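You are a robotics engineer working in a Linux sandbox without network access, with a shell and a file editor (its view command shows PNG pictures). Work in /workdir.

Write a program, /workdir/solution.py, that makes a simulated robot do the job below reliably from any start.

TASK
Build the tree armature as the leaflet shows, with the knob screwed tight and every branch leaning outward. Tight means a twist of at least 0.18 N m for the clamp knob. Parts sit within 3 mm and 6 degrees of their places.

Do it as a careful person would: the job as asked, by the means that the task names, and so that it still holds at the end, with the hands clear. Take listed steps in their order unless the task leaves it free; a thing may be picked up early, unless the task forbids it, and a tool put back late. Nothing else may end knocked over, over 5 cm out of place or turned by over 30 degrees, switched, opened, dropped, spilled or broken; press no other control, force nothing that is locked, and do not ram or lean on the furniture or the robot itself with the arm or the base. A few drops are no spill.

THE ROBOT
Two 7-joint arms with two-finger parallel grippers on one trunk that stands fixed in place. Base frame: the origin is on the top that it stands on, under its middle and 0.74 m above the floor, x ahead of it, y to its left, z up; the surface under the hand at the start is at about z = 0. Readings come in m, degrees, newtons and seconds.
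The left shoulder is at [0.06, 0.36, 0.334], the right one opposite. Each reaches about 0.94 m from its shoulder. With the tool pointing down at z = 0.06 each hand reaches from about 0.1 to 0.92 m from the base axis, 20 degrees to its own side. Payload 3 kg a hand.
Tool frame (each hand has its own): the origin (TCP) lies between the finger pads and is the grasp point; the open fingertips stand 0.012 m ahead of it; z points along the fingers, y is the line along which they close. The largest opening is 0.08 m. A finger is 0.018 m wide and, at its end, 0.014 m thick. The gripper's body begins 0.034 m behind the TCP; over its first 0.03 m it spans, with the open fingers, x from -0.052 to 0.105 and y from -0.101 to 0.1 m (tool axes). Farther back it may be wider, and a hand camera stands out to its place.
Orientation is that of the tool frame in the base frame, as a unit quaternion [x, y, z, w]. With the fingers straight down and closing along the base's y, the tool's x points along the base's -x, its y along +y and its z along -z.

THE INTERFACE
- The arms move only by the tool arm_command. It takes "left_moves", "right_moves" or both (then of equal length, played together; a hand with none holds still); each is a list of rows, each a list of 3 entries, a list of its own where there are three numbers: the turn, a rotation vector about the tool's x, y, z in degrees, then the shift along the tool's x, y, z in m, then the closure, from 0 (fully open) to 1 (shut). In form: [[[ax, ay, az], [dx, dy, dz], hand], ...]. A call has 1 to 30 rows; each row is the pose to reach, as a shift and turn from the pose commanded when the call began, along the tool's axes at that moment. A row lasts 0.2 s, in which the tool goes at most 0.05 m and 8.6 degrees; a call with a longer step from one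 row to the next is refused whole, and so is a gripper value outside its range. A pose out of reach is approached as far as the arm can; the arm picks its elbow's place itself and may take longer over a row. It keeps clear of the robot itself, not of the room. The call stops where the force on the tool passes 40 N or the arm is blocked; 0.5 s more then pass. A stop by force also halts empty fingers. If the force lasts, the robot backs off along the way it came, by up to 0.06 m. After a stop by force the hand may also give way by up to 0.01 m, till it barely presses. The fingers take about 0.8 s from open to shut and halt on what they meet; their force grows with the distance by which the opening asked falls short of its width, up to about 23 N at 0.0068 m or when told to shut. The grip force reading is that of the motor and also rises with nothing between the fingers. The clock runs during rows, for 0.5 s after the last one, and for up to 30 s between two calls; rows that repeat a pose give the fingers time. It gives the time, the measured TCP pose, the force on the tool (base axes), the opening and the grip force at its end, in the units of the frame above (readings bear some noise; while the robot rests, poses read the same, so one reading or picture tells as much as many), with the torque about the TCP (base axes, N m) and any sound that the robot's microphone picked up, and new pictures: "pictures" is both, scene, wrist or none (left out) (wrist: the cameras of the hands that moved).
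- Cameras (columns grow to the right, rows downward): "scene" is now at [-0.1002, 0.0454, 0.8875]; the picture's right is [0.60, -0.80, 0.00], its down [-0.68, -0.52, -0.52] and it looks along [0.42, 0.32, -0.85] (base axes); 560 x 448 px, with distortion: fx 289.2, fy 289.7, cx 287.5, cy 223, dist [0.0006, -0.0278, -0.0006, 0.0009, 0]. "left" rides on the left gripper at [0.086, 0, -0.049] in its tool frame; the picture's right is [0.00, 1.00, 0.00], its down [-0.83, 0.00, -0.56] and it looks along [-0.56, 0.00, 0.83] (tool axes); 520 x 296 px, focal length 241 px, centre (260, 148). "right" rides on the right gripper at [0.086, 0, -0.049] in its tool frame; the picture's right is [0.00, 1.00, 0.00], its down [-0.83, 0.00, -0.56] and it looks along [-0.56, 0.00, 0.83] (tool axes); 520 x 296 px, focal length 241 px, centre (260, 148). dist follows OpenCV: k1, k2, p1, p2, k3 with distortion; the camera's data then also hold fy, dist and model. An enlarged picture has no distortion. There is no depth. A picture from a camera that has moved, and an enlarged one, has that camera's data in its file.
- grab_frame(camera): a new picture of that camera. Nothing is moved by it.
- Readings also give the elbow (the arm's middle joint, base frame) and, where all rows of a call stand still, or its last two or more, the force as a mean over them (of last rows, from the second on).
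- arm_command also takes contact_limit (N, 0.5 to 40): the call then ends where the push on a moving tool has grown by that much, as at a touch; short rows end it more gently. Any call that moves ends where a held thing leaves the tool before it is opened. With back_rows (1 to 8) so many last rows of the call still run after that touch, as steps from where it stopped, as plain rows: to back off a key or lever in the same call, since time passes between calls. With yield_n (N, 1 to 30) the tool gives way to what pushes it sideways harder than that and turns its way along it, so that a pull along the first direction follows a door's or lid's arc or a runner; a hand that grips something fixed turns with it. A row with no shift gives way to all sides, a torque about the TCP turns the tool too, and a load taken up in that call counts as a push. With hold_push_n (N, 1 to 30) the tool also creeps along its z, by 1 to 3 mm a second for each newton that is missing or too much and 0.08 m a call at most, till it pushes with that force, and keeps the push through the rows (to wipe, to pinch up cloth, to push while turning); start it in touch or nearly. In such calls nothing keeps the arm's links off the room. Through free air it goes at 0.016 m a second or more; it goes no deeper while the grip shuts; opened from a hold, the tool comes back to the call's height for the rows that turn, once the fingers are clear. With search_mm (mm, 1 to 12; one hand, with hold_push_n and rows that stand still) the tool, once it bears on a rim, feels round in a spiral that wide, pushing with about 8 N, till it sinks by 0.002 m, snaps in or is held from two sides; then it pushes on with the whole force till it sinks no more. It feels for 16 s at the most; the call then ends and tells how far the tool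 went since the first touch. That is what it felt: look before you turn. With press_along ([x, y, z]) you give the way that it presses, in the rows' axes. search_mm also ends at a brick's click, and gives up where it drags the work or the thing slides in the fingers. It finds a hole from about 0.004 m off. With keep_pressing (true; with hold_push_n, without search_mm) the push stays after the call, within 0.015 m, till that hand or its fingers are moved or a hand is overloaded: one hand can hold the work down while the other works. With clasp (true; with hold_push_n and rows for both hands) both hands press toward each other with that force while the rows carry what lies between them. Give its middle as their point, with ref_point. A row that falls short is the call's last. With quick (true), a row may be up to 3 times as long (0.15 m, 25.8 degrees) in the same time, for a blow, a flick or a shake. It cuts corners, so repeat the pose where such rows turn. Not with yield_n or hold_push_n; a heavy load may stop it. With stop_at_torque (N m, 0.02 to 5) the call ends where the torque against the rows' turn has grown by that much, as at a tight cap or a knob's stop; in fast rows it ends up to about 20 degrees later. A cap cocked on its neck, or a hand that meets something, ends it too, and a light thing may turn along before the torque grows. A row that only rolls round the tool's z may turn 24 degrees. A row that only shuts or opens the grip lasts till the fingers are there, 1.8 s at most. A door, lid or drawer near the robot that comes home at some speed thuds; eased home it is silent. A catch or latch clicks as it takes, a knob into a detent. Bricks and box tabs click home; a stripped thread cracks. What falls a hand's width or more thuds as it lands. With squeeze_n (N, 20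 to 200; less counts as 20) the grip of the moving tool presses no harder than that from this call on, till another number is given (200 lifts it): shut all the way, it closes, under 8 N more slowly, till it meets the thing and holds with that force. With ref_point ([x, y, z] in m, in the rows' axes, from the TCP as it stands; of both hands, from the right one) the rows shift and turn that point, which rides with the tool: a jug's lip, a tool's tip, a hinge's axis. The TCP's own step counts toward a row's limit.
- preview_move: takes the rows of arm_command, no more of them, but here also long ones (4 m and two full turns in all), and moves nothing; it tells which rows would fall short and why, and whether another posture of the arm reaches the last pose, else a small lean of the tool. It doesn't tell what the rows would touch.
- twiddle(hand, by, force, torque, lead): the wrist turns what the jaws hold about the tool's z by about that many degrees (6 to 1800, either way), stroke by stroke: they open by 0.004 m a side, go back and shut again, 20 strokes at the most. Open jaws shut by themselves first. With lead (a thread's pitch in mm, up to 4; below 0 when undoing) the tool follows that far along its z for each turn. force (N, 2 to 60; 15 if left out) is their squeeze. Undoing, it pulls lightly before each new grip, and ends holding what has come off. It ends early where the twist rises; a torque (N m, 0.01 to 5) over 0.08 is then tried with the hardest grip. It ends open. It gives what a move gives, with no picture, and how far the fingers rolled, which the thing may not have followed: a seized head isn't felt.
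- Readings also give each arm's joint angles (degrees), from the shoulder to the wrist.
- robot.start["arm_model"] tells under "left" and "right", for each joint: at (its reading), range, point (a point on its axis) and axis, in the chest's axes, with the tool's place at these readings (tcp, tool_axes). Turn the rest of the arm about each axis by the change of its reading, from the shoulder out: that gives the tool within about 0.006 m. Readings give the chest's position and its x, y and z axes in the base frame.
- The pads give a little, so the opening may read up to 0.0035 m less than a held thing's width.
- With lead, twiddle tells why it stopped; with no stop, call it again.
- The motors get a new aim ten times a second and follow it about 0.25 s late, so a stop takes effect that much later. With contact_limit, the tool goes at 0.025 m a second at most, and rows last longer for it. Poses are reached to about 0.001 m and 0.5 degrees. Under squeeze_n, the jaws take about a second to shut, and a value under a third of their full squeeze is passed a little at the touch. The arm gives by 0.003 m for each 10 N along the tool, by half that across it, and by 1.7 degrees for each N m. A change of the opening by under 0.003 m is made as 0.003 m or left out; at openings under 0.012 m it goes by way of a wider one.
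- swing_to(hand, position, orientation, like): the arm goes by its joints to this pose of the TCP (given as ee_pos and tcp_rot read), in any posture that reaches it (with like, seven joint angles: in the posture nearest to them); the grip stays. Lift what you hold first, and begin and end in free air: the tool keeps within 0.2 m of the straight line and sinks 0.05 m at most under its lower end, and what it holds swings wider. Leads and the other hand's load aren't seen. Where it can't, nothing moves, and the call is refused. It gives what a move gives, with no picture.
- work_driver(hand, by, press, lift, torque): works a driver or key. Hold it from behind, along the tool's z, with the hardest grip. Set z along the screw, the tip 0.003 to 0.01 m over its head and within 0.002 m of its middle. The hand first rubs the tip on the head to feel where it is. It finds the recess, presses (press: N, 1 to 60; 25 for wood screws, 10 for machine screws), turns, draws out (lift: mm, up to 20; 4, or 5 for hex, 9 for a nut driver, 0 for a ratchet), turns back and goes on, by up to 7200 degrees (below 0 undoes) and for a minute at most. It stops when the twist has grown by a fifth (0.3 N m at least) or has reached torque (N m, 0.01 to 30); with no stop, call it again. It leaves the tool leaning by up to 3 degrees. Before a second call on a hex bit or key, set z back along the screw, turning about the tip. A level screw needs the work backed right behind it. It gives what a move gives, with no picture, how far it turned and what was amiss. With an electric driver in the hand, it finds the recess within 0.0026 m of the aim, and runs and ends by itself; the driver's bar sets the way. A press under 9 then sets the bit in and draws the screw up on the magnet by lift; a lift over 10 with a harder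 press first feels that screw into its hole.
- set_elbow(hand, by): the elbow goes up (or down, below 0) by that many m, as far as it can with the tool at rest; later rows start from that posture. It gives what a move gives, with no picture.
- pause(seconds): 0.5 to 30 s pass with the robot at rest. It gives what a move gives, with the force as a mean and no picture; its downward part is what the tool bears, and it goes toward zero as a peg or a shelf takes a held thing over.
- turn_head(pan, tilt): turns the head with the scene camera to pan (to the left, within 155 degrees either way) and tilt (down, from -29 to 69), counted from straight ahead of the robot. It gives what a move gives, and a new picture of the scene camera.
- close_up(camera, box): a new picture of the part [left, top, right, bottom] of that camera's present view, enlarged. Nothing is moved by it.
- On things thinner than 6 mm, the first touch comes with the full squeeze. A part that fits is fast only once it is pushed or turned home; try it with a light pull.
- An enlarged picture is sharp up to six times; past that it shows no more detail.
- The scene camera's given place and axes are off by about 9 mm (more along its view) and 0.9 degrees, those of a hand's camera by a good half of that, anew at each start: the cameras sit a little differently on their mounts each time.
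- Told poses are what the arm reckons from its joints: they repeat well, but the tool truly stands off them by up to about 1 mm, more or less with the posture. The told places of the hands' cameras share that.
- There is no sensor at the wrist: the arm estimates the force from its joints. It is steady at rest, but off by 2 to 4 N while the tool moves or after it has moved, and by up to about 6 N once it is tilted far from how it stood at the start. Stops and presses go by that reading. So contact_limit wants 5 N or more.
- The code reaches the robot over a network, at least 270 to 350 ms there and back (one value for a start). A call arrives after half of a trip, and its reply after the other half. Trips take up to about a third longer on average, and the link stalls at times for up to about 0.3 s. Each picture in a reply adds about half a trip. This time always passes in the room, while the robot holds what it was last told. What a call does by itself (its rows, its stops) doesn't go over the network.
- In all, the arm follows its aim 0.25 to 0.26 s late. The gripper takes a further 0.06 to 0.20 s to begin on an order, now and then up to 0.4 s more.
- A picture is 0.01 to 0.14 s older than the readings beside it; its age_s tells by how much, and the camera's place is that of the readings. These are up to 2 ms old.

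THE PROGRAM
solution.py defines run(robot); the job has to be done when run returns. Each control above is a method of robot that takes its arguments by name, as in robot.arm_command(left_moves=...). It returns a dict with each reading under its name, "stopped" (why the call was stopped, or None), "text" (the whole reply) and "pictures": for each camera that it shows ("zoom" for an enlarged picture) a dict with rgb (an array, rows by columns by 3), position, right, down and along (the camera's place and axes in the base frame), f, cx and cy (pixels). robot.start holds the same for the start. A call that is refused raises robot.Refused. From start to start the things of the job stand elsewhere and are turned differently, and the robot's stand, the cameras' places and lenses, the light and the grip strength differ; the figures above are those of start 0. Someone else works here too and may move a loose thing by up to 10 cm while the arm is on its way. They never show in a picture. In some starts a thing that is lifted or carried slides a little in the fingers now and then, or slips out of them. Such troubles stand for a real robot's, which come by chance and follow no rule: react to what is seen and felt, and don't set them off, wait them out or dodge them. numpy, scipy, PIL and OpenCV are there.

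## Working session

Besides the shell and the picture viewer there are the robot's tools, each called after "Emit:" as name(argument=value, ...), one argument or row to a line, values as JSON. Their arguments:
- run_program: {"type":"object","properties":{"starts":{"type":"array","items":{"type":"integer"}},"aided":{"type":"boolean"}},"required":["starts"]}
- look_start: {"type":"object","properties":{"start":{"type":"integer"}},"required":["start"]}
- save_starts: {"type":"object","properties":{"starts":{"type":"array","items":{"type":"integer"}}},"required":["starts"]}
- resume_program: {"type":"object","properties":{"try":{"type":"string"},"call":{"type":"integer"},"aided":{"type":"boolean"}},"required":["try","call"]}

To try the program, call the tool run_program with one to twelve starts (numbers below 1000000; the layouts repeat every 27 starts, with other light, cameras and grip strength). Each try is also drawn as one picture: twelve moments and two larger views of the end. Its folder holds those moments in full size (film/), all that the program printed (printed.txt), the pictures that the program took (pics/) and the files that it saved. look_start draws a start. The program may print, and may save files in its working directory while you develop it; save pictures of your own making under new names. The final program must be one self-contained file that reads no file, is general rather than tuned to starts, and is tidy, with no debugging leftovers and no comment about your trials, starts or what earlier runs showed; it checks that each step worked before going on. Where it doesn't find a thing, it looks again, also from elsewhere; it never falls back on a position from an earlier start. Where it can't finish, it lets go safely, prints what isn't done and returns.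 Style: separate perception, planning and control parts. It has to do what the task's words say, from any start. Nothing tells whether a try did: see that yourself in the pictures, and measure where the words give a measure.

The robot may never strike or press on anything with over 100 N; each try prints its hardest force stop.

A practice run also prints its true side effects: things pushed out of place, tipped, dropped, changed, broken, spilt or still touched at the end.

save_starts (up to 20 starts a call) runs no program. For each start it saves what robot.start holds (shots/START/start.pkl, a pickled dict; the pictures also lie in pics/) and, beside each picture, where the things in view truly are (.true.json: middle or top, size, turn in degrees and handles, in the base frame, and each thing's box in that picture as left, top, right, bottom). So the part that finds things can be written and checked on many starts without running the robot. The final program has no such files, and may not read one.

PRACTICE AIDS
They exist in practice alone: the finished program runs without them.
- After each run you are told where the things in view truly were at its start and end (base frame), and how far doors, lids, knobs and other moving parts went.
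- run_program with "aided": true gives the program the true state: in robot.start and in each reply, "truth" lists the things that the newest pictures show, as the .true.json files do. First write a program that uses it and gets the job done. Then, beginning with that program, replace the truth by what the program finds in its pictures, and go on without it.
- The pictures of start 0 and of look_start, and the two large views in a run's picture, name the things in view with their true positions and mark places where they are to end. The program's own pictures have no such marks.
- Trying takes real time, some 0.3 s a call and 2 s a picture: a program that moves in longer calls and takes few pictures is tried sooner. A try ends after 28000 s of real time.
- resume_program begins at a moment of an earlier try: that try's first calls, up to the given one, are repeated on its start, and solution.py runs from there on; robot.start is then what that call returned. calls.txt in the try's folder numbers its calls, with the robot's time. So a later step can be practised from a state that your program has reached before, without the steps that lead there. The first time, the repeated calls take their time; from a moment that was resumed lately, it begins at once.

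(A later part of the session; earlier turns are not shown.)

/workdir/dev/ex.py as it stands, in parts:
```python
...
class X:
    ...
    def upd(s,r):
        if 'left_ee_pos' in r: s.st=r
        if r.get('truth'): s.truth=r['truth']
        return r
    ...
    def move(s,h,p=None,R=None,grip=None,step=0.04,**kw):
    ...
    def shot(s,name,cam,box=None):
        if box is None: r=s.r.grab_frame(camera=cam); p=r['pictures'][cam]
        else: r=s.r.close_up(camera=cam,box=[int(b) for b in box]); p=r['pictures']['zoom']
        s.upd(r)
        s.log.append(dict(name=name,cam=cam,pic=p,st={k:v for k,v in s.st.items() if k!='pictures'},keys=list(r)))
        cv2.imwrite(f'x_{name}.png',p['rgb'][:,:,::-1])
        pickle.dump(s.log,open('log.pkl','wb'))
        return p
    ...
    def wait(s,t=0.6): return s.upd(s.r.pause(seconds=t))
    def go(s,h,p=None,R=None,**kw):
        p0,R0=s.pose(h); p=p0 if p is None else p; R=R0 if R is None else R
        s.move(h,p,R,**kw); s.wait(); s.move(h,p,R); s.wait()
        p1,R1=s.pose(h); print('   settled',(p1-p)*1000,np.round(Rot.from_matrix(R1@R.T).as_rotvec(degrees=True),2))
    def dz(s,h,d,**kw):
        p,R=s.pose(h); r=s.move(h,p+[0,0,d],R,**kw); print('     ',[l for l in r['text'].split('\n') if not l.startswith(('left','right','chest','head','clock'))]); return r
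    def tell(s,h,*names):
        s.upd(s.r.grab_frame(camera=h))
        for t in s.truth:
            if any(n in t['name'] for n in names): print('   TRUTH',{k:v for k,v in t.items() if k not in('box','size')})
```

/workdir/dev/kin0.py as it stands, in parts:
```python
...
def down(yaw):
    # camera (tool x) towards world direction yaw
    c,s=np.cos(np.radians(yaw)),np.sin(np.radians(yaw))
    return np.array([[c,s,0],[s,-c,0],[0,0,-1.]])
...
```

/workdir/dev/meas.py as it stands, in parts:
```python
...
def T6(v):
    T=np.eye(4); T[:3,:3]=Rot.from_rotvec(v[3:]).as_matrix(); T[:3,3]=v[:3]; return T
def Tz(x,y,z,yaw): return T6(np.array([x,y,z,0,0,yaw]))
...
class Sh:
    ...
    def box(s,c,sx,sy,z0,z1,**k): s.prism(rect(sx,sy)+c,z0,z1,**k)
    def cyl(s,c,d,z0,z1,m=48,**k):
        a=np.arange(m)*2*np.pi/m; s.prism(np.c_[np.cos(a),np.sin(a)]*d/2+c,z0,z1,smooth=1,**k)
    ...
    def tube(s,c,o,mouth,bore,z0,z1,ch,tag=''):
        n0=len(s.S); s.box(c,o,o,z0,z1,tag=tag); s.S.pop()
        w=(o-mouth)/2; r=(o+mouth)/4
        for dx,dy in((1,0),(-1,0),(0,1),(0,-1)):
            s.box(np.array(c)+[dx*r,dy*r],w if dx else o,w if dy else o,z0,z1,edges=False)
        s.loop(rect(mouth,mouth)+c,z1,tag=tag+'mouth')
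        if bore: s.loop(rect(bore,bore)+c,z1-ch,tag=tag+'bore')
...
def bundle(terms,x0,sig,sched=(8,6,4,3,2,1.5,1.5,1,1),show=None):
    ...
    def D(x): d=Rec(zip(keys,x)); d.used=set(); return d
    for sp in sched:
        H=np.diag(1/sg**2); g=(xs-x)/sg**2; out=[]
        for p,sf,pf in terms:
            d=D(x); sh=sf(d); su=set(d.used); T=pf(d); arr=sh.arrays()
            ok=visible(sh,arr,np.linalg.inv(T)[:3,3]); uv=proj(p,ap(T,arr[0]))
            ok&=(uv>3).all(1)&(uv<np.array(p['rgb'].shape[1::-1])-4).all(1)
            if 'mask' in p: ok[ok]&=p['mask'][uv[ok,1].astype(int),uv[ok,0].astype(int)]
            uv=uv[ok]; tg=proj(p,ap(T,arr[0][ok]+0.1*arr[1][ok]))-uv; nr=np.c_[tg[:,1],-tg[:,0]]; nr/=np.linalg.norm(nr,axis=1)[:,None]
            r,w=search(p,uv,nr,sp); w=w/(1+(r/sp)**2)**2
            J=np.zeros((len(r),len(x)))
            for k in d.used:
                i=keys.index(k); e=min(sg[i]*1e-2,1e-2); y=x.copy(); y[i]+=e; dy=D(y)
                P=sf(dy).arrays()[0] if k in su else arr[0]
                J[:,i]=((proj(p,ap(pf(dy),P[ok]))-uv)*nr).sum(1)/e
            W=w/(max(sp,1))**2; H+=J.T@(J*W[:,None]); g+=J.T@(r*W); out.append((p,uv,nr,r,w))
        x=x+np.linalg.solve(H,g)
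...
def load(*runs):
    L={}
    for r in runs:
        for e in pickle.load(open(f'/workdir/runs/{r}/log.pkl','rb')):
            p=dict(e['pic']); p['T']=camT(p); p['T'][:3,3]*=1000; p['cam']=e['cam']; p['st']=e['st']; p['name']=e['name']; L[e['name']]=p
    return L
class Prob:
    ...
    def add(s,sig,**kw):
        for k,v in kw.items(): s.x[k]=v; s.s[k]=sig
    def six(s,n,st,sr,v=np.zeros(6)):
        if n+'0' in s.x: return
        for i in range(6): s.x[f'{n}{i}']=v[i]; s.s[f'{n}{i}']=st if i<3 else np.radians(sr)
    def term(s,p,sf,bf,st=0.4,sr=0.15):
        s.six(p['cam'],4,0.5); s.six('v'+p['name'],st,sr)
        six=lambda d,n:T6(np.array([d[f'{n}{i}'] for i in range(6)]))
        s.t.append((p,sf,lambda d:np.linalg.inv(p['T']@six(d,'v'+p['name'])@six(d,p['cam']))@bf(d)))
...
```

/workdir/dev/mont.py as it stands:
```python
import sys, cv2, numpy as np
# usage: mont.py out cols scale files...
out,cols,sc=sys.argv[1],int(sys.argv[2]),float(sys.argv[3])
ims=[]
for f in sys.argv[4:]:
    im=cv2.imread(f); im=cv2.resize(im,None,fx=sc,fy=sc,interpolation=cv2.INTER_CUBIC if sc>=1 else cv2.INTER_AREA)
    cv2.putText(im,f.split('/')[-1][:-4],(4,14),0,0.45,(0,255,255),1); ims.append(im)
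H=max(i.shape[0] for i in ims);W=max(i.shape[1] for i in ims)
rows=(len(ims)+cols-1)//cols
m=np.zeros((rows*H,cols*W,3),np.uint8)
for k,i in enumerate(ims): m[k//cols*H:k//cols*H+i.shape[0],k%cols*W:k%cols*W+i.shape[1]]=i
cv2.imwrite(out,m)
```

```bash
cd /workdir; grep -v "^right_\|^chest\|^head\|settled\|\[\]" runs/007_start10/printed.txt | sed 's/ err .* q / q /' | cut -c1-200 | head -56; cd runs/007_start10;  python3 ../../dev/mont.py /workdir/tmp/a.png 3 1.0 x_fou0.png x_fou1.png x_fou3.png x_spa.png x_spa1.png x_spa2.png x_two0.png x_knoz.png x_kno0.png x_kno1.png x_knoside.png x_kno2.png
```

```text
right t 142.4 at [0.3966 0.0951 0.2195] q [73.0, 11.6, -20.0, 122.3, 5.5, 46.7, 11.7] F [1.5, -1.0, -0.4] w 0.0556 None
right t 144.4 at [0.3964 0.0948 0.0167] q [68.6, 36.5, -13.4, 120.8, 19.4, 24.5, 1.9] F [-0.8, -2.6, 3.0] w 0.0556 None
right t 146.8 at [0.3957 0.0946 0.016 ] q [68.6, 36.6, -13.3, 120.9, 19.4, 24.4, 1.9] F [-1.1, -2.2, 2.6] w 0.0556 None
right t 150.1 at [0.3957 0.0946 0.0164] q [68.6, 36.5, -13.4, 120.9, 19.4, 24.4, 2.0] F [-1.3, 0.1, 2.4] w 0.0359 None
right t 153.8 at [0.3967 0.0946 0.2169] q [73.4, 11.9, -20.4, 122.3, 5.6, 46.6, 11.4] F [-1.1, 0.1, -0.4] w 0.0359 None
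right t 155.6 at [0.3689 0.2599 0.1989] q [76.2, 33.9, -15.4, 91.1, 10.2, 56.4, 15.9] F [0.6, -1.4, 1.1] w 0.0359 None
right t 158.0 at [0.3696 0.2586 0.2004] q [76.1, 33.6, -15.4, 91.5, 10.2, 56.3, 15.8] F [0.2, -0.3, -0.1] w 0.0359 None
   TRUTH {'name': 'four-way hub', 'centre': [0.37, 0.259, 0.194], 'yaw': -93.0, 'tilt': 0, 'foot_top_z': [0.184, 0.204]}
right t 163.1 at [0.3692 0.2587 0.1507] q [76.4, 37.8, -15.5, 92.6, 12.2, 51.3, 14.2] F [0.3, 0.8, 0.2] w 0.0359 None
   TRUTH {'name': 'four-way hub', 'centre': [0.37, 0.259, 0.144], 'yaw': -93.0, 'tilt': 0, 'foot_top_z': [0.134, 0.154]}
right t 167.0 at [0.3693 0.2587 0.1505] q [76.4, 37.8, -15.4, 92.6, 12.2, 51.3, 14.2] F [0.3, 0.7, 0.6] w 0.0561 None
right t 168.3 at [0.3691 0.2579 0.2309] q [76.5, 31.4, -15.9, 90.4, 9.6, 59.5, 15.7] F [-0.5, -0.1, 1.2] w 0.0561 None
   TRUTH {'name': 'square post', 'centre': [0.369, 0.259, 0.102], 'yaw': -93.0, 'tilt': 0, 'foot_top_z': [0.025, 0.178]}
   TRUTH {'name': 'four-way hub', 'centre': [0.368, 0.259, 0.107], 'yaw': -93.0, 'tilt': 0, 'foot_top_z': [0.097, 0.117]}
right t 172.4 at [ 0.3993 -0.0484  0.249 ] q [70.6, -9.3, -28.0, 141.3, -5.9, 47.2, 4.7] F [0.1, 0.6, 1.9] w 0.0561 None
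left t 174.2 at [0.3607 0.499  0.2007] q [-21.9, -14.0, -3.7, 153.0, 0.8, 60.7, 4.3] F [-0.1, 0.8, -0.5] w 0.0481 None
left t 175.8 at [0.2811 0.4485 0.0998] q [-20.1, -11.1, -3.1, 171.9, 3.0, 38.7, 4.3] F [-1.4, 1.5, -0.6] w 0.0481 None
left t 178.2 at [0.2818 0.4477 0.1003] q [-20.0, -11.1, -3.1, 171.9, 3.3, 38.8, 4.7] F [-0.6, 0.3, -1.5] w 0.0481 None
left t 181.3 at [0.2819 0.4476 0.0232] q [-18.9, 10.2, -1.9, 168.8, 10.5, 20.9, -0.8] F [0.1, 0.6, 0.6] w 0.0481 None
left t 183.7 at [0.283  0.4483 0.0244] q [-18.8, 9.9, -2.0, 168.8, 10.4, 21.0, -0.7] F [-0.4, 0.5, 1.3] w 0.0481 None
left t 186.5 at [0.2829 0.4482 0.0243] q [-18.8, 9.9, -2.0, 168.8, 10.4, 21.0, -0.7] F [-0.5, 0.5, 1.4] w 0.0239 None
left t 190.1 at [0.282 0.449 0.224] q [-21.8, -35.9, -1.9, 167.0, 1.5, 68.4, 6.6] F [0.0, 0.8, -2.2] w 0.0239 None
left t 192.9 at [0.3691 0.2594 0.2105] q [1.0, -17.0, 15.1, 153.6, 9.5, 62.9, 6.0] F [0.3, 0.7, -0.4] w 0.0239 None
left t 196.0 at [0.3695 0.2584 0.2103] q [1.1, -16.8, 15.1, 153.4, 9.5, 62.9, 6.1] F [0.8, 0.3, -0.9] w 0.0239 None
   TRUTH {'name': 'spacer', 'centre': [0.368, 0.259, 0.201], 'yaw': -93.0, 'tilt': 0, 'foot_top_z': [0.186, 0.216]}
left t 201.2 at [0.3695 0.2579 0.1577] q [0.9, -9.1, 15.9, 155.7, 8.8, 53.0, 6.7] F [-0.9, 0.7, -0.7] w 0.0239 None
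   TRUTH {'name': 'spacer', 'centre': [0.368, 0.258, 0.149], 'yaw': -93.0, 'tilt': 0, 'foot_top_z': [0.134, 0.164]}
left t 204.9 at [0.3696 0.2578 0.1579] q [0.9, -9.1, 15.9, 155.7, 8.8, 53.0, 6.7] F [-1.0, 0.7, -0.5] w 0.0481 None
left t 206.1 at [0.369  0.2583 0.2275] q [1.4, -19.1, 14.6, 152.5, 9.5, 65.9, 6.2] F [0.4, 0.1, 0.0] w 0.0481 None
   TRUTH {'name': 'spacer', 'centre': [0.369, 0.259, 0.132], 'yaw': -93.0, 'tilt': 0, 'foot_top_z': [0.117, 0.147]}
left t 209.0 at [0.3608 0.5504 0.2499] q [-20.9, -27.8, -12.2, 159.1, -7.0, 48.7, -27.3] F [0.3, -1.0, 1.0] w 0.0481 None
right t 210.4 at [ 0.3996 -0.0298  0.2204] q [69.5, -3.4, -25.3, 140.4, -2.1, 42.9, 26.1] F [0.2, 0.9, 0.0] w 0.0441 None
right t 212.5 at [ 0.4007 -0.0295  0.0322] q [62.6, 25.6, -14.8, 139.4, 22.2, 17.1, 8.0] F [-0.9, -0.2, 4.7] w 0.0441 stopped in row 6 (right hand): the force on the tool passed its limit at 40 N (the
right t 215.2 at [ 0.402  -0.0284  0.0323] q [62.4, 25.7, -14.6, 139.2, 22.1, 16.9, 8.2] F [1.0, 0.0, 4.9] w 0.0441 stopped in row 1 (right hand): the force on the tool passed its limit at 47 N (the r
right t 218.0 at [ 0.4018 -0.0286  0.0322] q [62.4, 25.7, -14.6, 139.2, 22.0, 16.9, 8.2] F [1.0, 0.4, 5.2] w 0.0 None
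right t 221.6 at [ 0.402  -0.0293  0.232 ] q [69.2, -4.5, -25.2, 139.7, -2.9, 44.4, 26.4] F [0.1, 1.1, -0.1] w 0.0 None
      ['stops so far: 2, the hardest at 47 N']
right t 224.8 at [0.3687 0.2586 0.2006] q [77.4, 33.7, -16.8, 91.7, 11.1, 56.1, 60.0] F [1.2, 0.1, 2.1] w 0.0 None
right t 227.9 at [0.3688 0.2599 0.199 ] q [77.3, 34.0, -16.7, 91.3, 11.2, 56.2, 60.0] F [-0.5, -1.1, 1.3] w 0.0 None
   TRUTH {'name': 'two-way hub', 'centre': [0.403, -0.038, 0.01], 'yaw': -70.0, 'tilt': 0, 'foot_top_z': [0.0, 0.02]}
right t 232.0 at [0.3691 0.2609 0.1905] q [78.4, 34.9, -17.9, 91.7, 12.4, 55.0, 59.3] F [0.3, -1.4, 2.5] w 0.0 stopped in row 2 (right hand): the force on the tool changed by as much as was asked; the
      ['stops so far: 2, the hardest at 47 N', "stopped in row 2 (right hand): the force on the tool changed by as much as was asked; the commanded pose now lies on the row's line, as far along as the
   TRUTH {'name': 'two-way hub', 'centre': [0.403, -0.038, 0.01], 'yaw': -70.0, 'tilt': 0, 'foot_top_z': [0.0, 0.02]}
right t 235.7 at [0.3686 0.2598 0.1904] q [78.1, 34.9, -17.8, 91.6, 12.6, 55.5, 59.1] F [-0.7, -1.6, 3.2] w 0.0435 None
right t 237.1 at [0.3685 0.2599 0.2703] q [78.1, 29.7, -18.2, 87.5, 10.2, 64.4, 60.6] F [-1.4, -1.3, 0.2] w 0.0435 None
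      ['stops so far: 2, the hardest at 47 N']
   TRUTH {'name': 'square post', 'centre': [0.369, 0.259, 0.102], 'yaw': -93.0, 'tilt': 0, 'foot_top_z': [0.025, 0.178]}
   TRUTH {'name': 'two-way hub', 'centre': [0.403, -0.038, 0.01], 'yaw': -70.0, 'tilt': 0, 'foot_top_z': [0.0, 0.02]}
right t 240.4 at [ 0.3983 -0.0505  0.2512] q [71.7, -10.2, -29.3, 141.7, -6.1, 47.3, 49.8] F [0.6, 0.5, 0.1] w 0.0435 None
left t 242.1 at [0.3299 0.5301 0.1204] q [-20.7, -11.1, -13.9, 170.7, -8.4, 20.1, -26.5] F [0.4, -0.2, -0.5] w 0.0521 None
left t 245.9 at [0.2924 0.5196 0.0697] q [-108.1, -39.8, 99.4, 167.8, 84.6, 39.3, -89.1] F [-0.7, -0.7, 0.2] w 0.0521 None
left t 248.3 at [0.292  0.5205 0.0692] q [-108.5, -39.8, 99.5, 167.7, 84.6, 39.3, -89.2] F [-0.3, -1.6, -1.2] w 0.0521 None
left t 251.9 at [0.2711 0.4998 0.019 ] q [-118.3, -42.8, 118.0, 166.6, 103.3, 37.8, -99.1] F [-1.3, 0.2, 0.6] w 0.0521 None
left t 254.3 at [0.2723 0.5003 0.0191] q [-118.4, -42.8, 117.8, 166.4, 102.8, 38.0, -98.9] F [-1.6, -0.1, 0.7] w 0.0521 None
left t 257.1 at [0.2722 0.5003 0.019 ] q [-118.4, -42.8, 117.8, 166.4, 102.9, 38.0, -98.9] F [-1.4, -0.3, 0.6] w 0.029 None
left t 260.3 at [0.3302 0.5293 0.1003] q [-104.6, -40.6, 91.3, 163.9, 73.1, 42.7, -80.6] F [-0.6, 0.0, -1.2] w 0.029 None
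```

View /workdir/tmp/a.png

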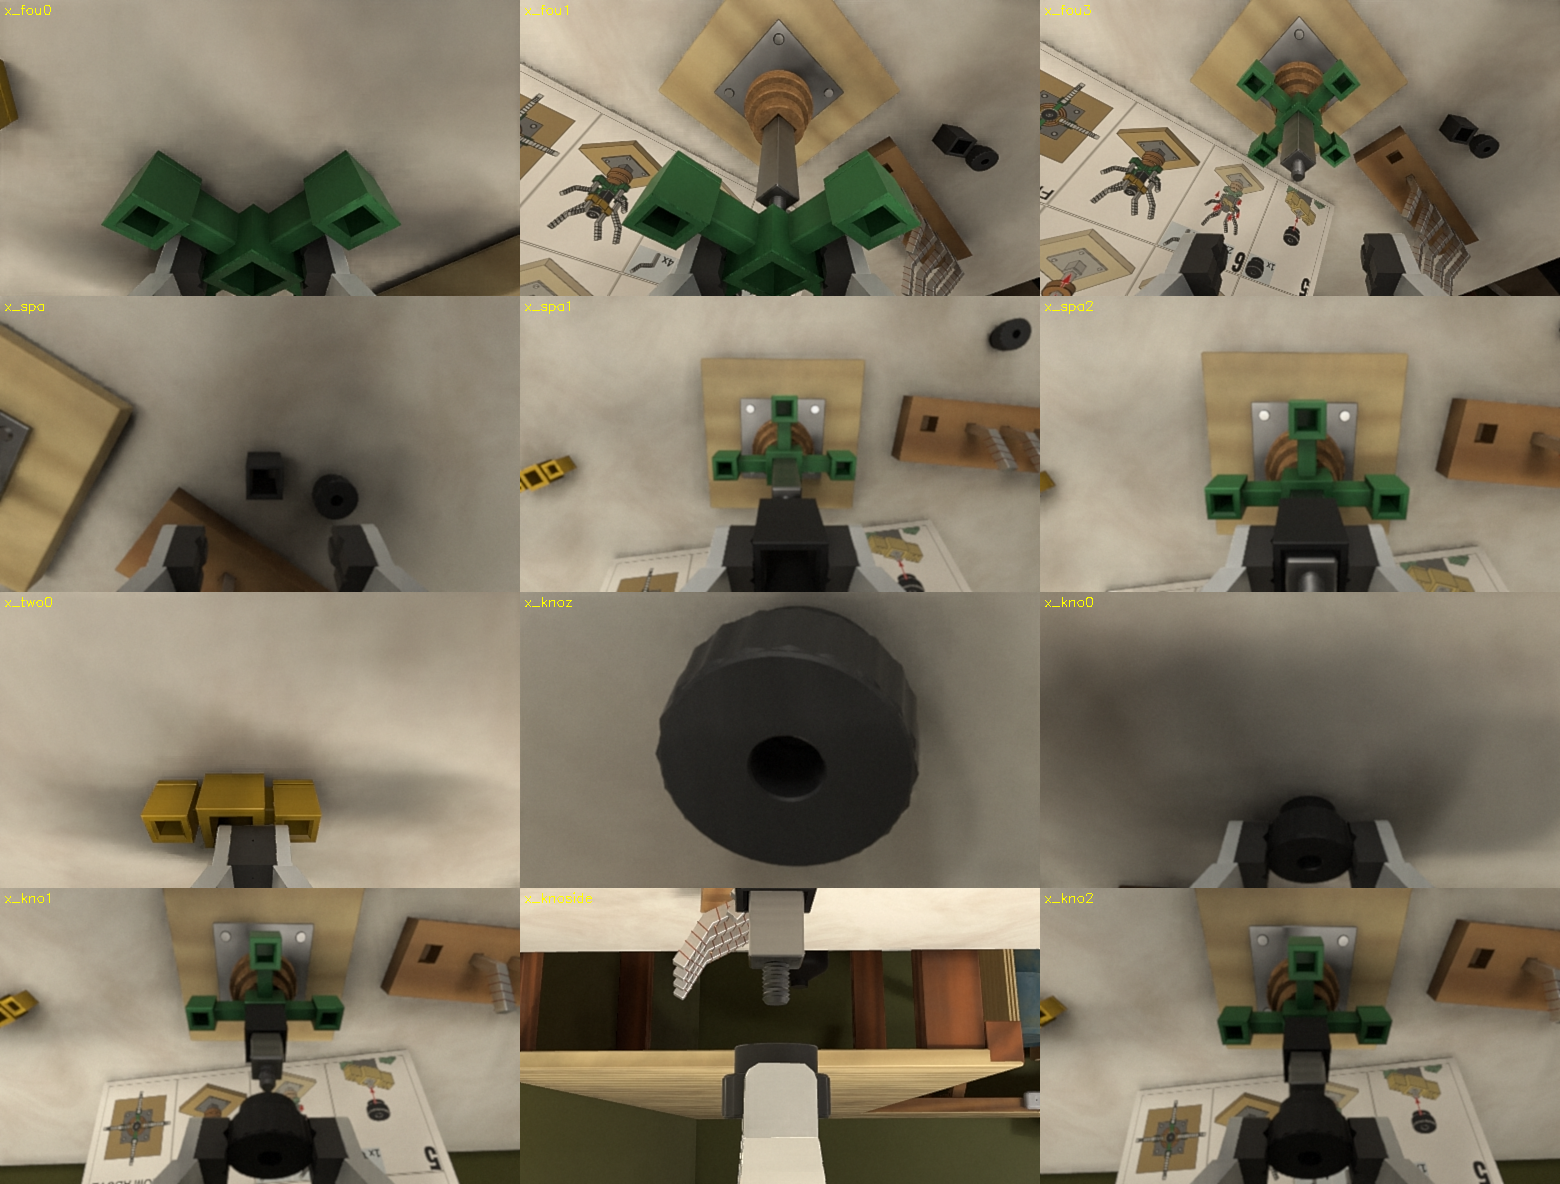

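```bash
cd /workdir; grep -n " 209.0 s" runs/007_start10/calls.txt; head -3 runs/007_start10/calls.txt; cat > solution.py <<'EOF'
import sys; sys.path.insert(0,'/workdir/dev')
from ex import *
def extra(r): print('   ',[l for l in r['text'].split('\n') if not l.startswith(('left_el','right','left_j','chest','head'))])
def run(robot):
    x=X(robot)
    B=np.array([0.369,0.259]); by=-93
    c=(0.4,-0.03)
    x.move('right',[c[0],c[1],0.22],down(-70),grip=0.45)
    x.go('right',[c[0],c[1],0.016])
    x.move('right',grip=1); x.wait(); x.shot('two0','right')
    x.dz('right',0.20)
    x.go('right',[B[0],B[1],0.20],down(by)); x.shot('two1','right')
    x.dz('right',-0.045,contact_limit=8); x.wait(); x.tell('right','two')
    x.move('right',grip=0.45); x.dz('right',0.08); x.shot('two3','right')
    x.move('right',[0.40,-0.05,0.25])
    c=(0.272,0.5)
    x.move('left',[0.33,0.53,0.12],down(180),grip=0.35)
    x.go('left',[c[0],c[1],0.07])
    x.go('left',[c[0],c[1],0.019])
    x.move('left',grip=1); x.wait(); x.move('left',[0.33,0.53,0.10]); x.move('left',[0.36,0.50,0.22])
    x.go('left',[B[0],B[1],0.21],down(by-90))
    x.dz('left',-0.035,contact_limit=6); x.wait(); x.tell('left','knob')
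    for i in range(3):
        r=x.upd(robot.twiddle(hand='left',by=1800,lead=1.25,torque=0.3)); extra(r); x.tell('left','knob','board')
    x.shot('kno','left')
EOF
```

```text
157:157 209.0 s arm_command
1 1.7 s arm_command
2 3.5 s arm_command
3 4.9 s pause
```

Emit:
resume_program(
  try="007_start10",
  call=157,
  aided=true,
)

```text
start 10: the program ran to its end; ended at 441 s after 48 calls; force stops 0; side effects: none; picture: runs/008_start10/film.png
truly, at the start (base frame, m): armature board middle [0.369, 0.259, 0.023], turned -93.0 degrees; square post middle [0.359, 0.42, 0.082], turned -98.0 degrees; large cork ring middle [0.185, 0.06, 0.008], turned -71.0 degrees; medium cork ring middle [0.246, -0.022, 0.008], turned -91.0 degrees; small cork ring middle [0.188, 0.141, 0.008], turned -100.0 degrees; four-way hub middle [0.396, 0.095, 0.01], turned -97.0 degrees; spacer middle [0.282, 0.448, 0.015], turned -60.0 degrees; two-way hub middle [0.4, -0.03, 0.01], turned -70.0 degrees; long branch middle [0.422, 0.649, 0.055], turned -8.0 degrees; long branch middle [0.417, 0.612, 0.055], turned -8.0 degrees; long branch middle [0.412, 0.574, 0.055], turned -8.0 degrees; long branch middle [0.406, 0.536, 0.055], turned -8.0 degrees; short branch middle [0.384, 0.501, 0.043], turned -8.0 degrees; short branch middle [0.379, 0.463, 0.043], turned -8.0 degrees; clamp knob middle [0.272, 0.5, 0.01], turned 174.0 degrees; armature leaflet middle [0.602, 0.243, 0.133], turned -85.0 degrees
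truly, at the end (base frame, m): armature board middle [0.369, 0.259, 0.023], turned -93.0 degrees; large cork ring middle [0.369, 0.259, 0.057], turned -95.0 degrees; medium cork ring middle [0.369, 0.259, 0.073], turned -95.0 degrees; small cork ring middle [0.368, 0.259, 0.089], turned -95.0 degrees; four-way hub middle [0.369, 0.259, 0.107], turned -95.0 degrees; spacer middle [0.369, 0.259, 0.132], turned -95.0 degrees; two-way hub middle [0.369, 0.259, 0.157], turned -95.0 degrees; long branch middle [0.422, 0.649, 0.055], turned -8.0 degrees; long branch middle [0.417, 0.612, 0.055], turned -8.0 degrees; long branch middle [0.412, 0.574, 0.055], turned -8.0 degrees; long branch middle [0.406, 0.536, 0.055], turned -8.0 degrees; short branch middle [0.384, 0.501, 0.043], turned -8.0 degrees; short branch middle [0.379, 0.463, 0.043], turned -8.0 degrees; clamp knob middle [0.369, 0.259, 0.177], turned 162.0 degrees; armature leaflet middle [0.602, 0.243, 0.133], turned -85.0 degrees; short log middle [0.38, -0.245, 0.025], turned -100.0 degrees
4] q [-44.5, -65.0, 68.7, 162.0, 62.5, 72.2, -29.8] F [-0.4, 0.3, 0.8] w 0.029 None
   settled [-0.6  0.1 -0.4] [-0.12 -0.34  0.14]
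left t 270.0 at [0.3688 0.2591 0.1934] err [ 0.4  0.  18.8] [0. 0. 0.] q [-45.1, -63.2, 71.7, 162.6, 64.8, 69.5, -30.3] F [-0.9, -0.8, 0.3] w 0.029 stopped in row 1 (left hand): the force on the tool changed by as much as was asked; the commanded pose now lies on the row's line, as far along as the tool got
      ["stopped in row 1 (left hand): the force on the tool changed by as much as was asked; the commanded pose now lies on the row's line, as far along as the tool got"]
   TRUTH {'name': 'clamp knob', 'centre': [0.369, 0.259, 0.184], 'yaw': 172.0, 'tilt': 0, 'foot_top_z': [0.174, 0.194]}
    ['clock: 335.5', 'left_ee_pos: [0.3696, 0.2595, 0.1891]', 'left_tcp_rot: [0.802, -0.597, -0.003, 0.004]', 'left_contact_force: [0.6, -0.9, 0.0]', 'left_mean force: [0.41, -0.72, 0.16]', 'left_wrist_torque: [0.06, 0.02, -0.03]', 'left_grip_width: 0.0451', 'left_gripper_force: 0.0', 'fingers rolled: 971.0', 'strokes: 6']
   TRUTH {'name': 'armature board', 'centre': [0.369, 0.259, 0.023], 'yaw': -93.0, 'tilt': 0, 'foot_top_z': [0.0, 0.045]}
   TRUTH {'name': 'clamp knob', 'centre': [0.369, 0.259, 0.181], 'yaw': -80.0, 'tilt': 0, 'foot_top_z': [0.171, 0.191]}
    ['clock: 400.9', 'left_ee_pos: [0.3702, 0.2591, 0.1857]', 'left_tcp_rot: [0.801, -0.599, -0.001, -0.002]', 'left_contact_force: [-0.9, -0.5, -0.8]', 'left_mean force: [-1.0, -0.51, -0.68]', 'left_wrist_torque: [0.02, 0.02, 0.0]', 'left_grip_width: 0.0451', 'left_gripper_force: 0.0', 'fingers rolled: 900.0', 'strokes: 6']
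   TRUTH {'name': 'armature board', 'centre': [0.369, 0.259, 0.023], 'yaw': -93.0, 'tilt': 0, 'foot_top_z': [0.0, 0.045]}
   TRUTH {'name': 'clamp knob', 'centre': [0.369, 0.259, 0.178], 'yaw': 99.0, 'tilt': 0, 'foot_top_z': [0.168, 0.188]}
    ['clock: 439.9', 'left_ee_pos: [0.3696, 0.2593, 0.1841]', 'left_tcp_rot: [0.973, 0.232, -0.002, 0.002]', 'left_contact_force: [-0.1, -0.8, -0.5]', 'left_mean force: [-0.17, -0.87, -0.45]', 'left_wrist_torque: [0.08, 0.01, 0.07]', 'left_grip_width: 0.0458', 'left_gripper_force: 0.1', 'fingers rolled: 293.0', 'strokes: 4', 'stopped: the twist at the wrist rose to the torque asked for']
   TRUTH {'name': 'armature board', 'centre': [0.369, 0.259, 0.023], 'yaw': -93.0, 'tilt': 0, 'foot_top_z': [0.0, 0.045]}
   TRUTH {'name': 'clamp knob', 'centre': [0.369, 0.259, 0.177], 'yaw': 162.0, 'tilt': 0, 'foot_top_z': [0.167, 0.187]}
```

```bash
cd /workdir; tail -14 runs/008_start10/printed.txt | cut -c1-900
```

```text
left t 266.7 at [0.3684 0.2591 0.2097] err [-0.6  0.1 -0.3] [-0.12 -0.34  0.14] q [-44.5, -65.0, 68.7, 162.0, 62.5, 72.2, -29.8] F [-0.4, 0.3, 0.8] w 0.029 None
   settled [-0.6  0.1 -0.4] [-0.12 -0.34  0.14]
left t 270.0 at [0.3688 0.2591 0.1934] err [ 0.4  0.  18.8] [0. 0. 0.] q [-45.1, -63.2, 71.7, 162.6, 64.8, 69.5, -30.3] F [-0.9, -0.8, 0.3] w 0.029 stopped in row 1 (left hand): the force on the tool changed by as much as was asked; the commanded pose now lies on the row's line, as far along as the tool got
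      ["stopped in row 1 (left hand): the force on the tool changed by as much as was asked; the commanded pose now lies on the row's line, as far along as the tool got"]
   TRUTH {'name': 'clamp knob', 'centre': [0.369, 0.259, 0.184], 'yaw': 172.0, 'tilt': 0, 'foot_top_z': [0.174, 0.194]}
    ['clock: 335.5', 'left_ee_pos: [0.3696, 0.2595, 0.1891]', 'left_tcp_rot: [0.802, -0.597, -0.003, 0.004]', 'left_contact_force: [0.6, -0.9, 0.0]', 'left_mean force: [0.41, -0.72, 0.16]', 'left_wrist_torque: [0.06, 0.02, -0.03]', 'left_grip_width: 0.0451', 'left_gripper_force: 0.0', 'fingers rolled: 971.0', 'strokes: 6']
   TRUTH {'name': 'armature board', 'centre': [0.369, 0.259, 0.023], 'yaw': -93.0, 'tilt': 0, 'foot_top_z': [0.0, 0.045]}
   TRUTH {'name': 'clamp knob', 'centre': [0.369, 0.259, 0.181], 'yaw': -80.0, 'tilt': 0, 'foot_top_z': [0.171, 0.191]}
    ['clock: 400.9', 'left_ee_pos: [0.3702, 0.2591, 0.1857]', 'left_tcp_rot: [0.801, -0.599, -0.001, -0.002]', 'left_contact_force: [-0.9, -0.5, -0.8]', 'left_mean force: [-1.0, -0.51, -0.68]', 'left_wrist_torque: [0.02, 0.02, 0.0]', 'left_grip_width: 0.0451', 'left_gripper_force: 0.0', 'fingers rolled: 900.0', 'strokes: 6']
   TRUTH {'name': 'armature board', 'centre': [0.369, 0.259, 0.023], 'yaw': -93.0, 'tilt': 0, 'foot_top_z': [0.0, 0.045]}
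   TRUTH {'name': 'clamp knob', 'centre': [0.369, 0.259, 0.178], 'yaw': 99.0, 'tilt': 0, 'foot_top_z': [0.168, 0.188]}
    ['clock: 439.9', 'left_ee_pos: [0.3696, 0.2593, 0.1841]', 'left_tcp_rot: [0.973, 0.232, -0.002, 0.002]', 'left_contact_force: [-0.1, -0.8, -0.5]', 'left_mean force: [-0.17, -0.87, -0.45]', 'left_wrist_torque: [0.08, 0.01, 0.07]', 'left_grip_width: 0.0458', 'left_gripper_force: 0.1', 'fingers rolled: 293.0', 'strokes: 4', 'stopped: the twist at the wrist rose to the torque asked for']
   TRUTH {'name': 'armature board', 'centre': [0.369, 0.259, 0.023], 'yaw': -93.0, 'tilt': 0, 'foot_top_z': [0.0, 0.045]}
   TRUTH {'name': 'clamp knob', 'centre': [0.369, 0.259, 0.177], 'yaw': 162.0, 'tilt': 0, 'foot_top_z': [0.167, 0.187]}
```

```bash
cd /workdir; cat > dev/m2.py <<'EOF'
from meas import *
L=load('005_start3')
def Ry(a,x=0,z=0): return T6(np.array([x,0,z,0,a,0]))
def branch(s,d,T,segs):
    x=z=0
    for i,(l,a) in enumerate(segs):
        a=np.radians(a); n0=len(s.E)
        s.box([0,0],d['w'],d['w'],0,l,T=T@Ry(a,x,z),bottom=False,n=16)
        if i<len(segs)-1: s.E[n0:]=[e for e in s.E[n0:] if e[6]=='side']
        x+=l*np.sin(a); z+=l*np.cos(a)
def post(s,d,T):
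    s.box([0,0],16,16,24,d['pt'],T=T,n=20,bottom=False); s.box([0,0],28,28,20,24,T=T); s.cyl([0,0],7.6,d['pt'],153,T=T,m=16,bottom=False)
def holder(d):
    s=Sh(); s.box([0,0],280,d['hw'],0,22,n=20)
    post(s,d,Tz(d['px'],d['py'],5,0))
    for i in range(6):
        T=Tz(d['b0']-38*i,d['by'],4.5,np.pi/2)@Ry(np.radians(d['lean']))
        branch(s,d,T,[(d['sh'],0),(d['sl'],d['sa'])] if i<2 else [(d['lh'],0),(d['l1'],d['a1']),(d['l2'],d['a2'])])
    return s
def board(d):
    s=Sh(); s.box([0,0],170,170,0,20,n=16); s.box([0,0],90,90,20,24,n=12,bottom=False)
    s.tube([0,0],25.6,20,16.6,24,45,2); return s
def spacer(d):
    s=Sh(); s.tube([0,0],24,d['spm'],0,0,30,1); return s
def knob(d):
    s=Sh(); s.cyl([0,0],d['kd'],d['kz'],20,m=24); s.cyl([0,0],d['kn'],0,d['kz'],m=24); return s
P=Prob()
P.add(2,hw=73,px=115.7,py=-9,b0=69.3,by=-9,w=9.4,sh=42,sl=40,lh=42,l1=50,l2=35,pt=141,spm=18,kd=29.5,kz=8,kn=22); P.add(3,sa=40,a1=55,a2=30); P.add(0.3,lean=3)
def body(n,x,y,yaw):
    P.add(0.5,**{n+'x':x,n+'y':y}); P.add(0.006,**{n+'a':np.radians(yaw)})
    return lambda d:Tz(d[n+'x'],d[n+'y'],0,d[n+'a'])
b=body('bd',304.2,268.2,-85.8); h=body('ho',396,573,-87); sp=body('sp',327,393,-96); kn=body('kn',292,500,0)
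P.six('right',0.3,0.1,np.r_[4.86,-1,-0.57,np.radians([-0.33,0.3,0.29])])
for n in ('hold_top2','hold_3','hold_4','hold_top'):
    P.term(L[n],lambda d:(lambda s:(s.box([0,0],280,73,0,22,n=20),s)[1])(Sh()),h); P.term(L[n],knob,kn)
P.term(L['hold_top2'],board,b);P.term(L['hold_3'],board,b)
x=P.run(sched=(8,6,5,4,3,2,2))
P.t=[]; P.x.update({k:v for k,v in x.items() if k.startswith('left')})
for n in ('hold_top','br_side','br_3','br_3b','br_4','post_side','post_a','hold_top2','hold_3','hold_4'): P.term(L[n],holder,h)
P.term(L['hold_top2'],board,b);P.term(L['post_a'],board,b)
for n in('sp_a','post_a','sp_r'): P.term(L[n],spacer,sp)
for n in('knob_a','post_side','hold_4','hold_3'): P.term(L[n],knob,kn)
P.run(sched=(5,4,3,3,2,2,1.5,1.5,1,1),show='../tmp/a.png')
im=cv2.imread('../tmp/a.png'); cv2.imwrite('../tmp/a.png',np.vstack([im[:444*3]]))
EOF
cd dev; time python3 m2.py
```

```text
Traceback (most recent call last):
  File "/workdir/dev/m2.py", line 37, in <module>
    x=P.run(sched=(8,6,5,4,3,2,2))
  File "/workdir/dev/meas.py", line 120, in run
    x,sd=bundle(s.t,s.x,s.s,**k); s.res=x
         ~~~~~~^^^^^^^^^^^^^^^^^
  File "/workdir/dev/meas.py", line 84, in bundle
    r,w=search(p,uv,nr,sp); w=w/(1+(r/sp)**2)**2
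        ~~~~~~^^^^^^^^^^^^
  File "/workdir/dev/meas.py", line 63, in search
    pr=pr+cv2.remap(prep(p),q[...,0],q[...,1],cv2.INTER_CUBIC,borderMode=cv2.BORDER_REPLICATE)/5
          ~~~~~~~~~^^^^^^^^^^^^^^^^^^^^^^^^^^^^^^^^^^^^^^^^^^^^^^^^^^^^^^^^^^^^^^^^^^^^^^^^^^^
cv2.error: OpenCV(4.12.0) /io/opencv/modules/imgproc/src/imgwarp.cpp:1703: error: (-215:Assertion failed) !_map1.empty() in function 'remap'


real	0m1.380s
user	0m1.021s
sys	0m0.237s
```

View /workdir/tmp/a.png

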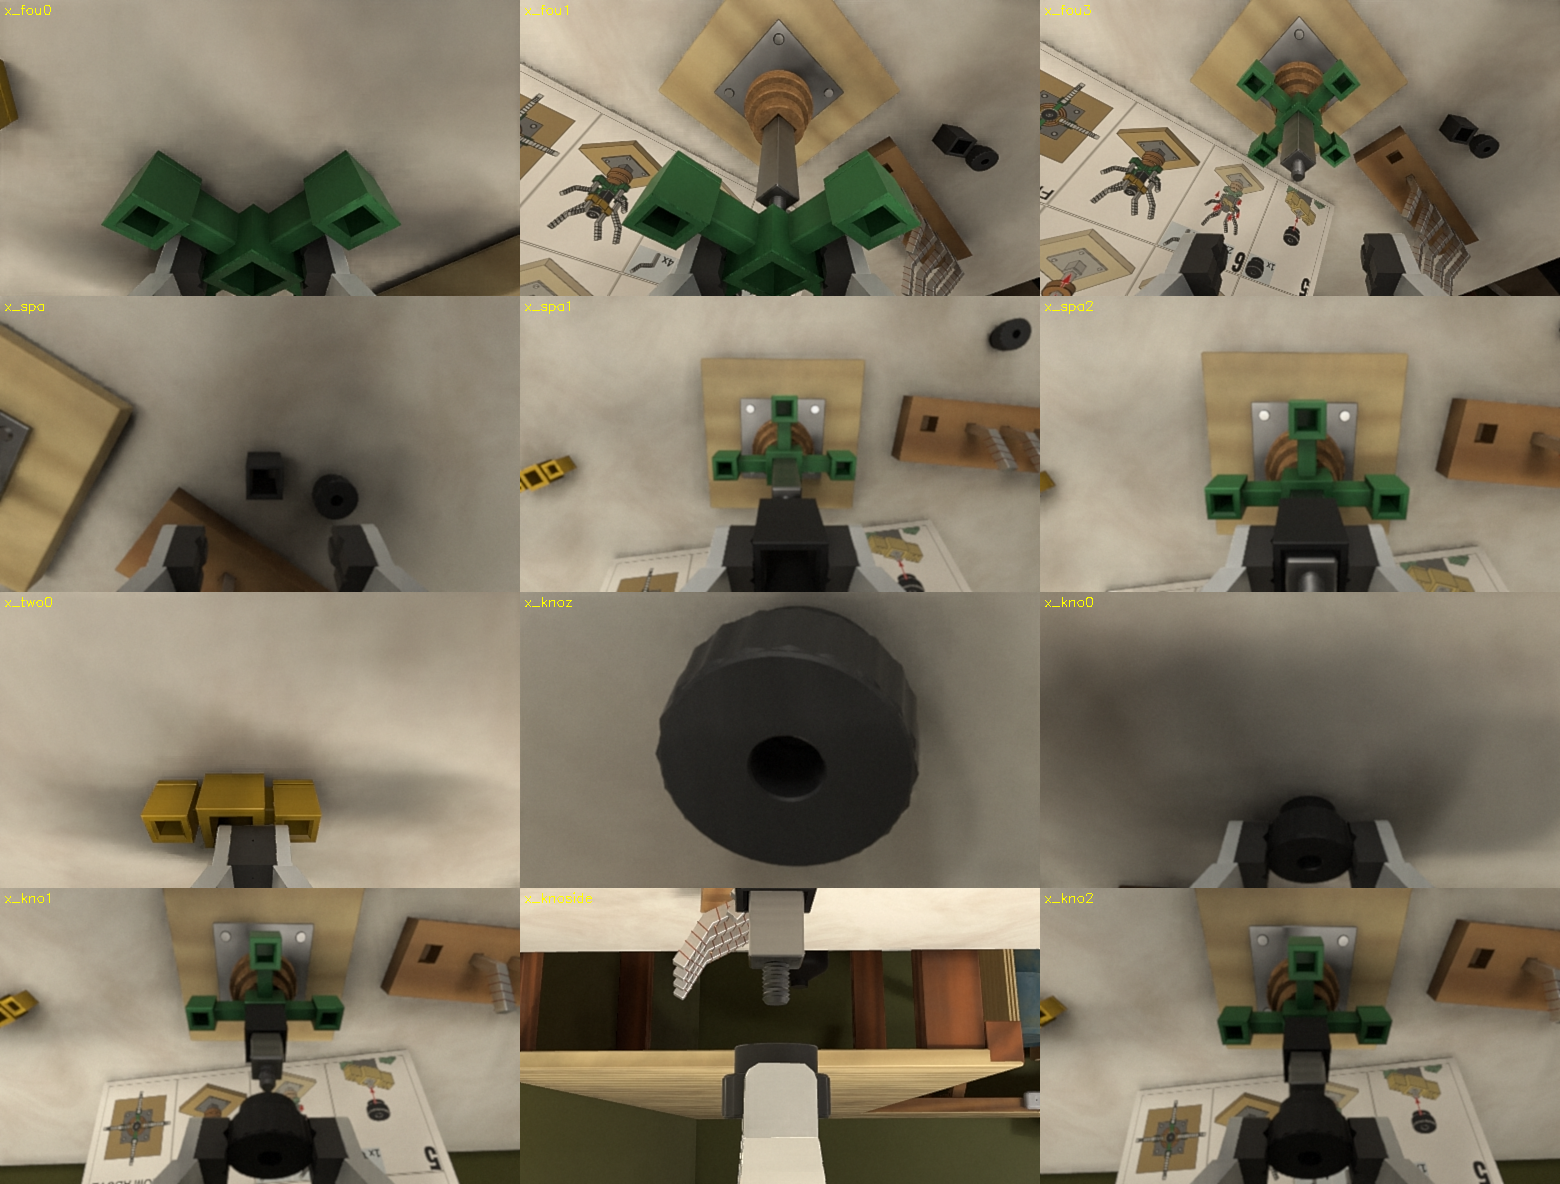

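```bash
cd /workdir/dev; sed -i 's/^            uv=uv\[ok\]; tg=/            if ok.sum()<2: continue\n            uv=uv[ok]; tg=/' meas.py; time python3 m2.py && python3 -c "
import cv2
im=cv2.imread('../tmp/a.png'); cv2.imwrite('../tmp/a.png',cv2.resize(im,None,fx=0.9,fy=0.9,interpolation=cv2.INTER_AREA))"
```

```text
hw=73.00±2.00  px=115.70±2.00  py=-9.00±2.00  b0=69.30±2.00  by=-9.00±2.00  w=9.40±2.00  sh=42.00±2.00  sl=40.00±2.00  lh=42.00±2.00  l1=50.00±2.00  l2=35.00±2.00  pt=141.00±2.00  spm=18.00±2.00  kd=30.02±0.44  kz=8.23±1.21  kn=22.44±1.37  sa=40.00±3.00  a1=55.00±3.00  a2=30.00±3.00  lean=3.00±0.30  bdx=304.08±0.45  bdy=267.94±0.44  bda=-85.77d  hox=395.96±0.34  hoy=573.27±0.34  hoa=-87.05d  spx=327.00±0.50  spy=393.00±0.50  spa=-96.00d  knx=292.00±0.35  kny=499.90±0.34  kna=-0.00d  right0=4.86±0.30  right1=-1.00±0.30  right2=-0.57±0.30  right3=-0.33d  right4=0.30d  right5=0.29d  left0=2.32±1.01  left1=0.21±1.02  left2=3.08±0.52  left3=0.15d  left4=0.27d  left5=0.15d
hw=72.92±0.12  px=116.45±0.14  py=-8.34±0.10  b0=70.06±0.13  by=-9.09±0.16  w=9.01±0.03  sh=43.53±0.27  sl=40.45±0.24  lh=42.54±0.25  l1=45.79±0.47  l2=39.09±0.41  pt=140.36±0.15  spm=18.98±0.10  kd=29.93±0.12  kz=7.79±0.31  kn=22.69±0.46  sa=39.40±0.37  a1=57.89±0.48  a2=29.10±0.36  lean=3.00±0.26  bdx=303.74±0.33  bdy=267.20±0.29  bda=-85.85d  hox=396.06±0.19  hoy=573.42±0.17  hoa=-87.14d  spx=327.04±0.22  spy=393.28±0.22  spa=-96.14d  knx=291.78±0.21  kny=499.94±0.23  kna=-0.01d  right0=4.75±0.26  right1=-0.84±0.24  right2=-0.71±0.25  right3=-0.22d  right4=0.29d  right5=0.26d  left0=2.53±0.22  left1=-0.28±0.21  left2=2.66±0.20  left3=0.05d  left4=0.25d  left5=0.26d
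real	0m31.581s
user	0m41.304s
sys	0m0.251s
```

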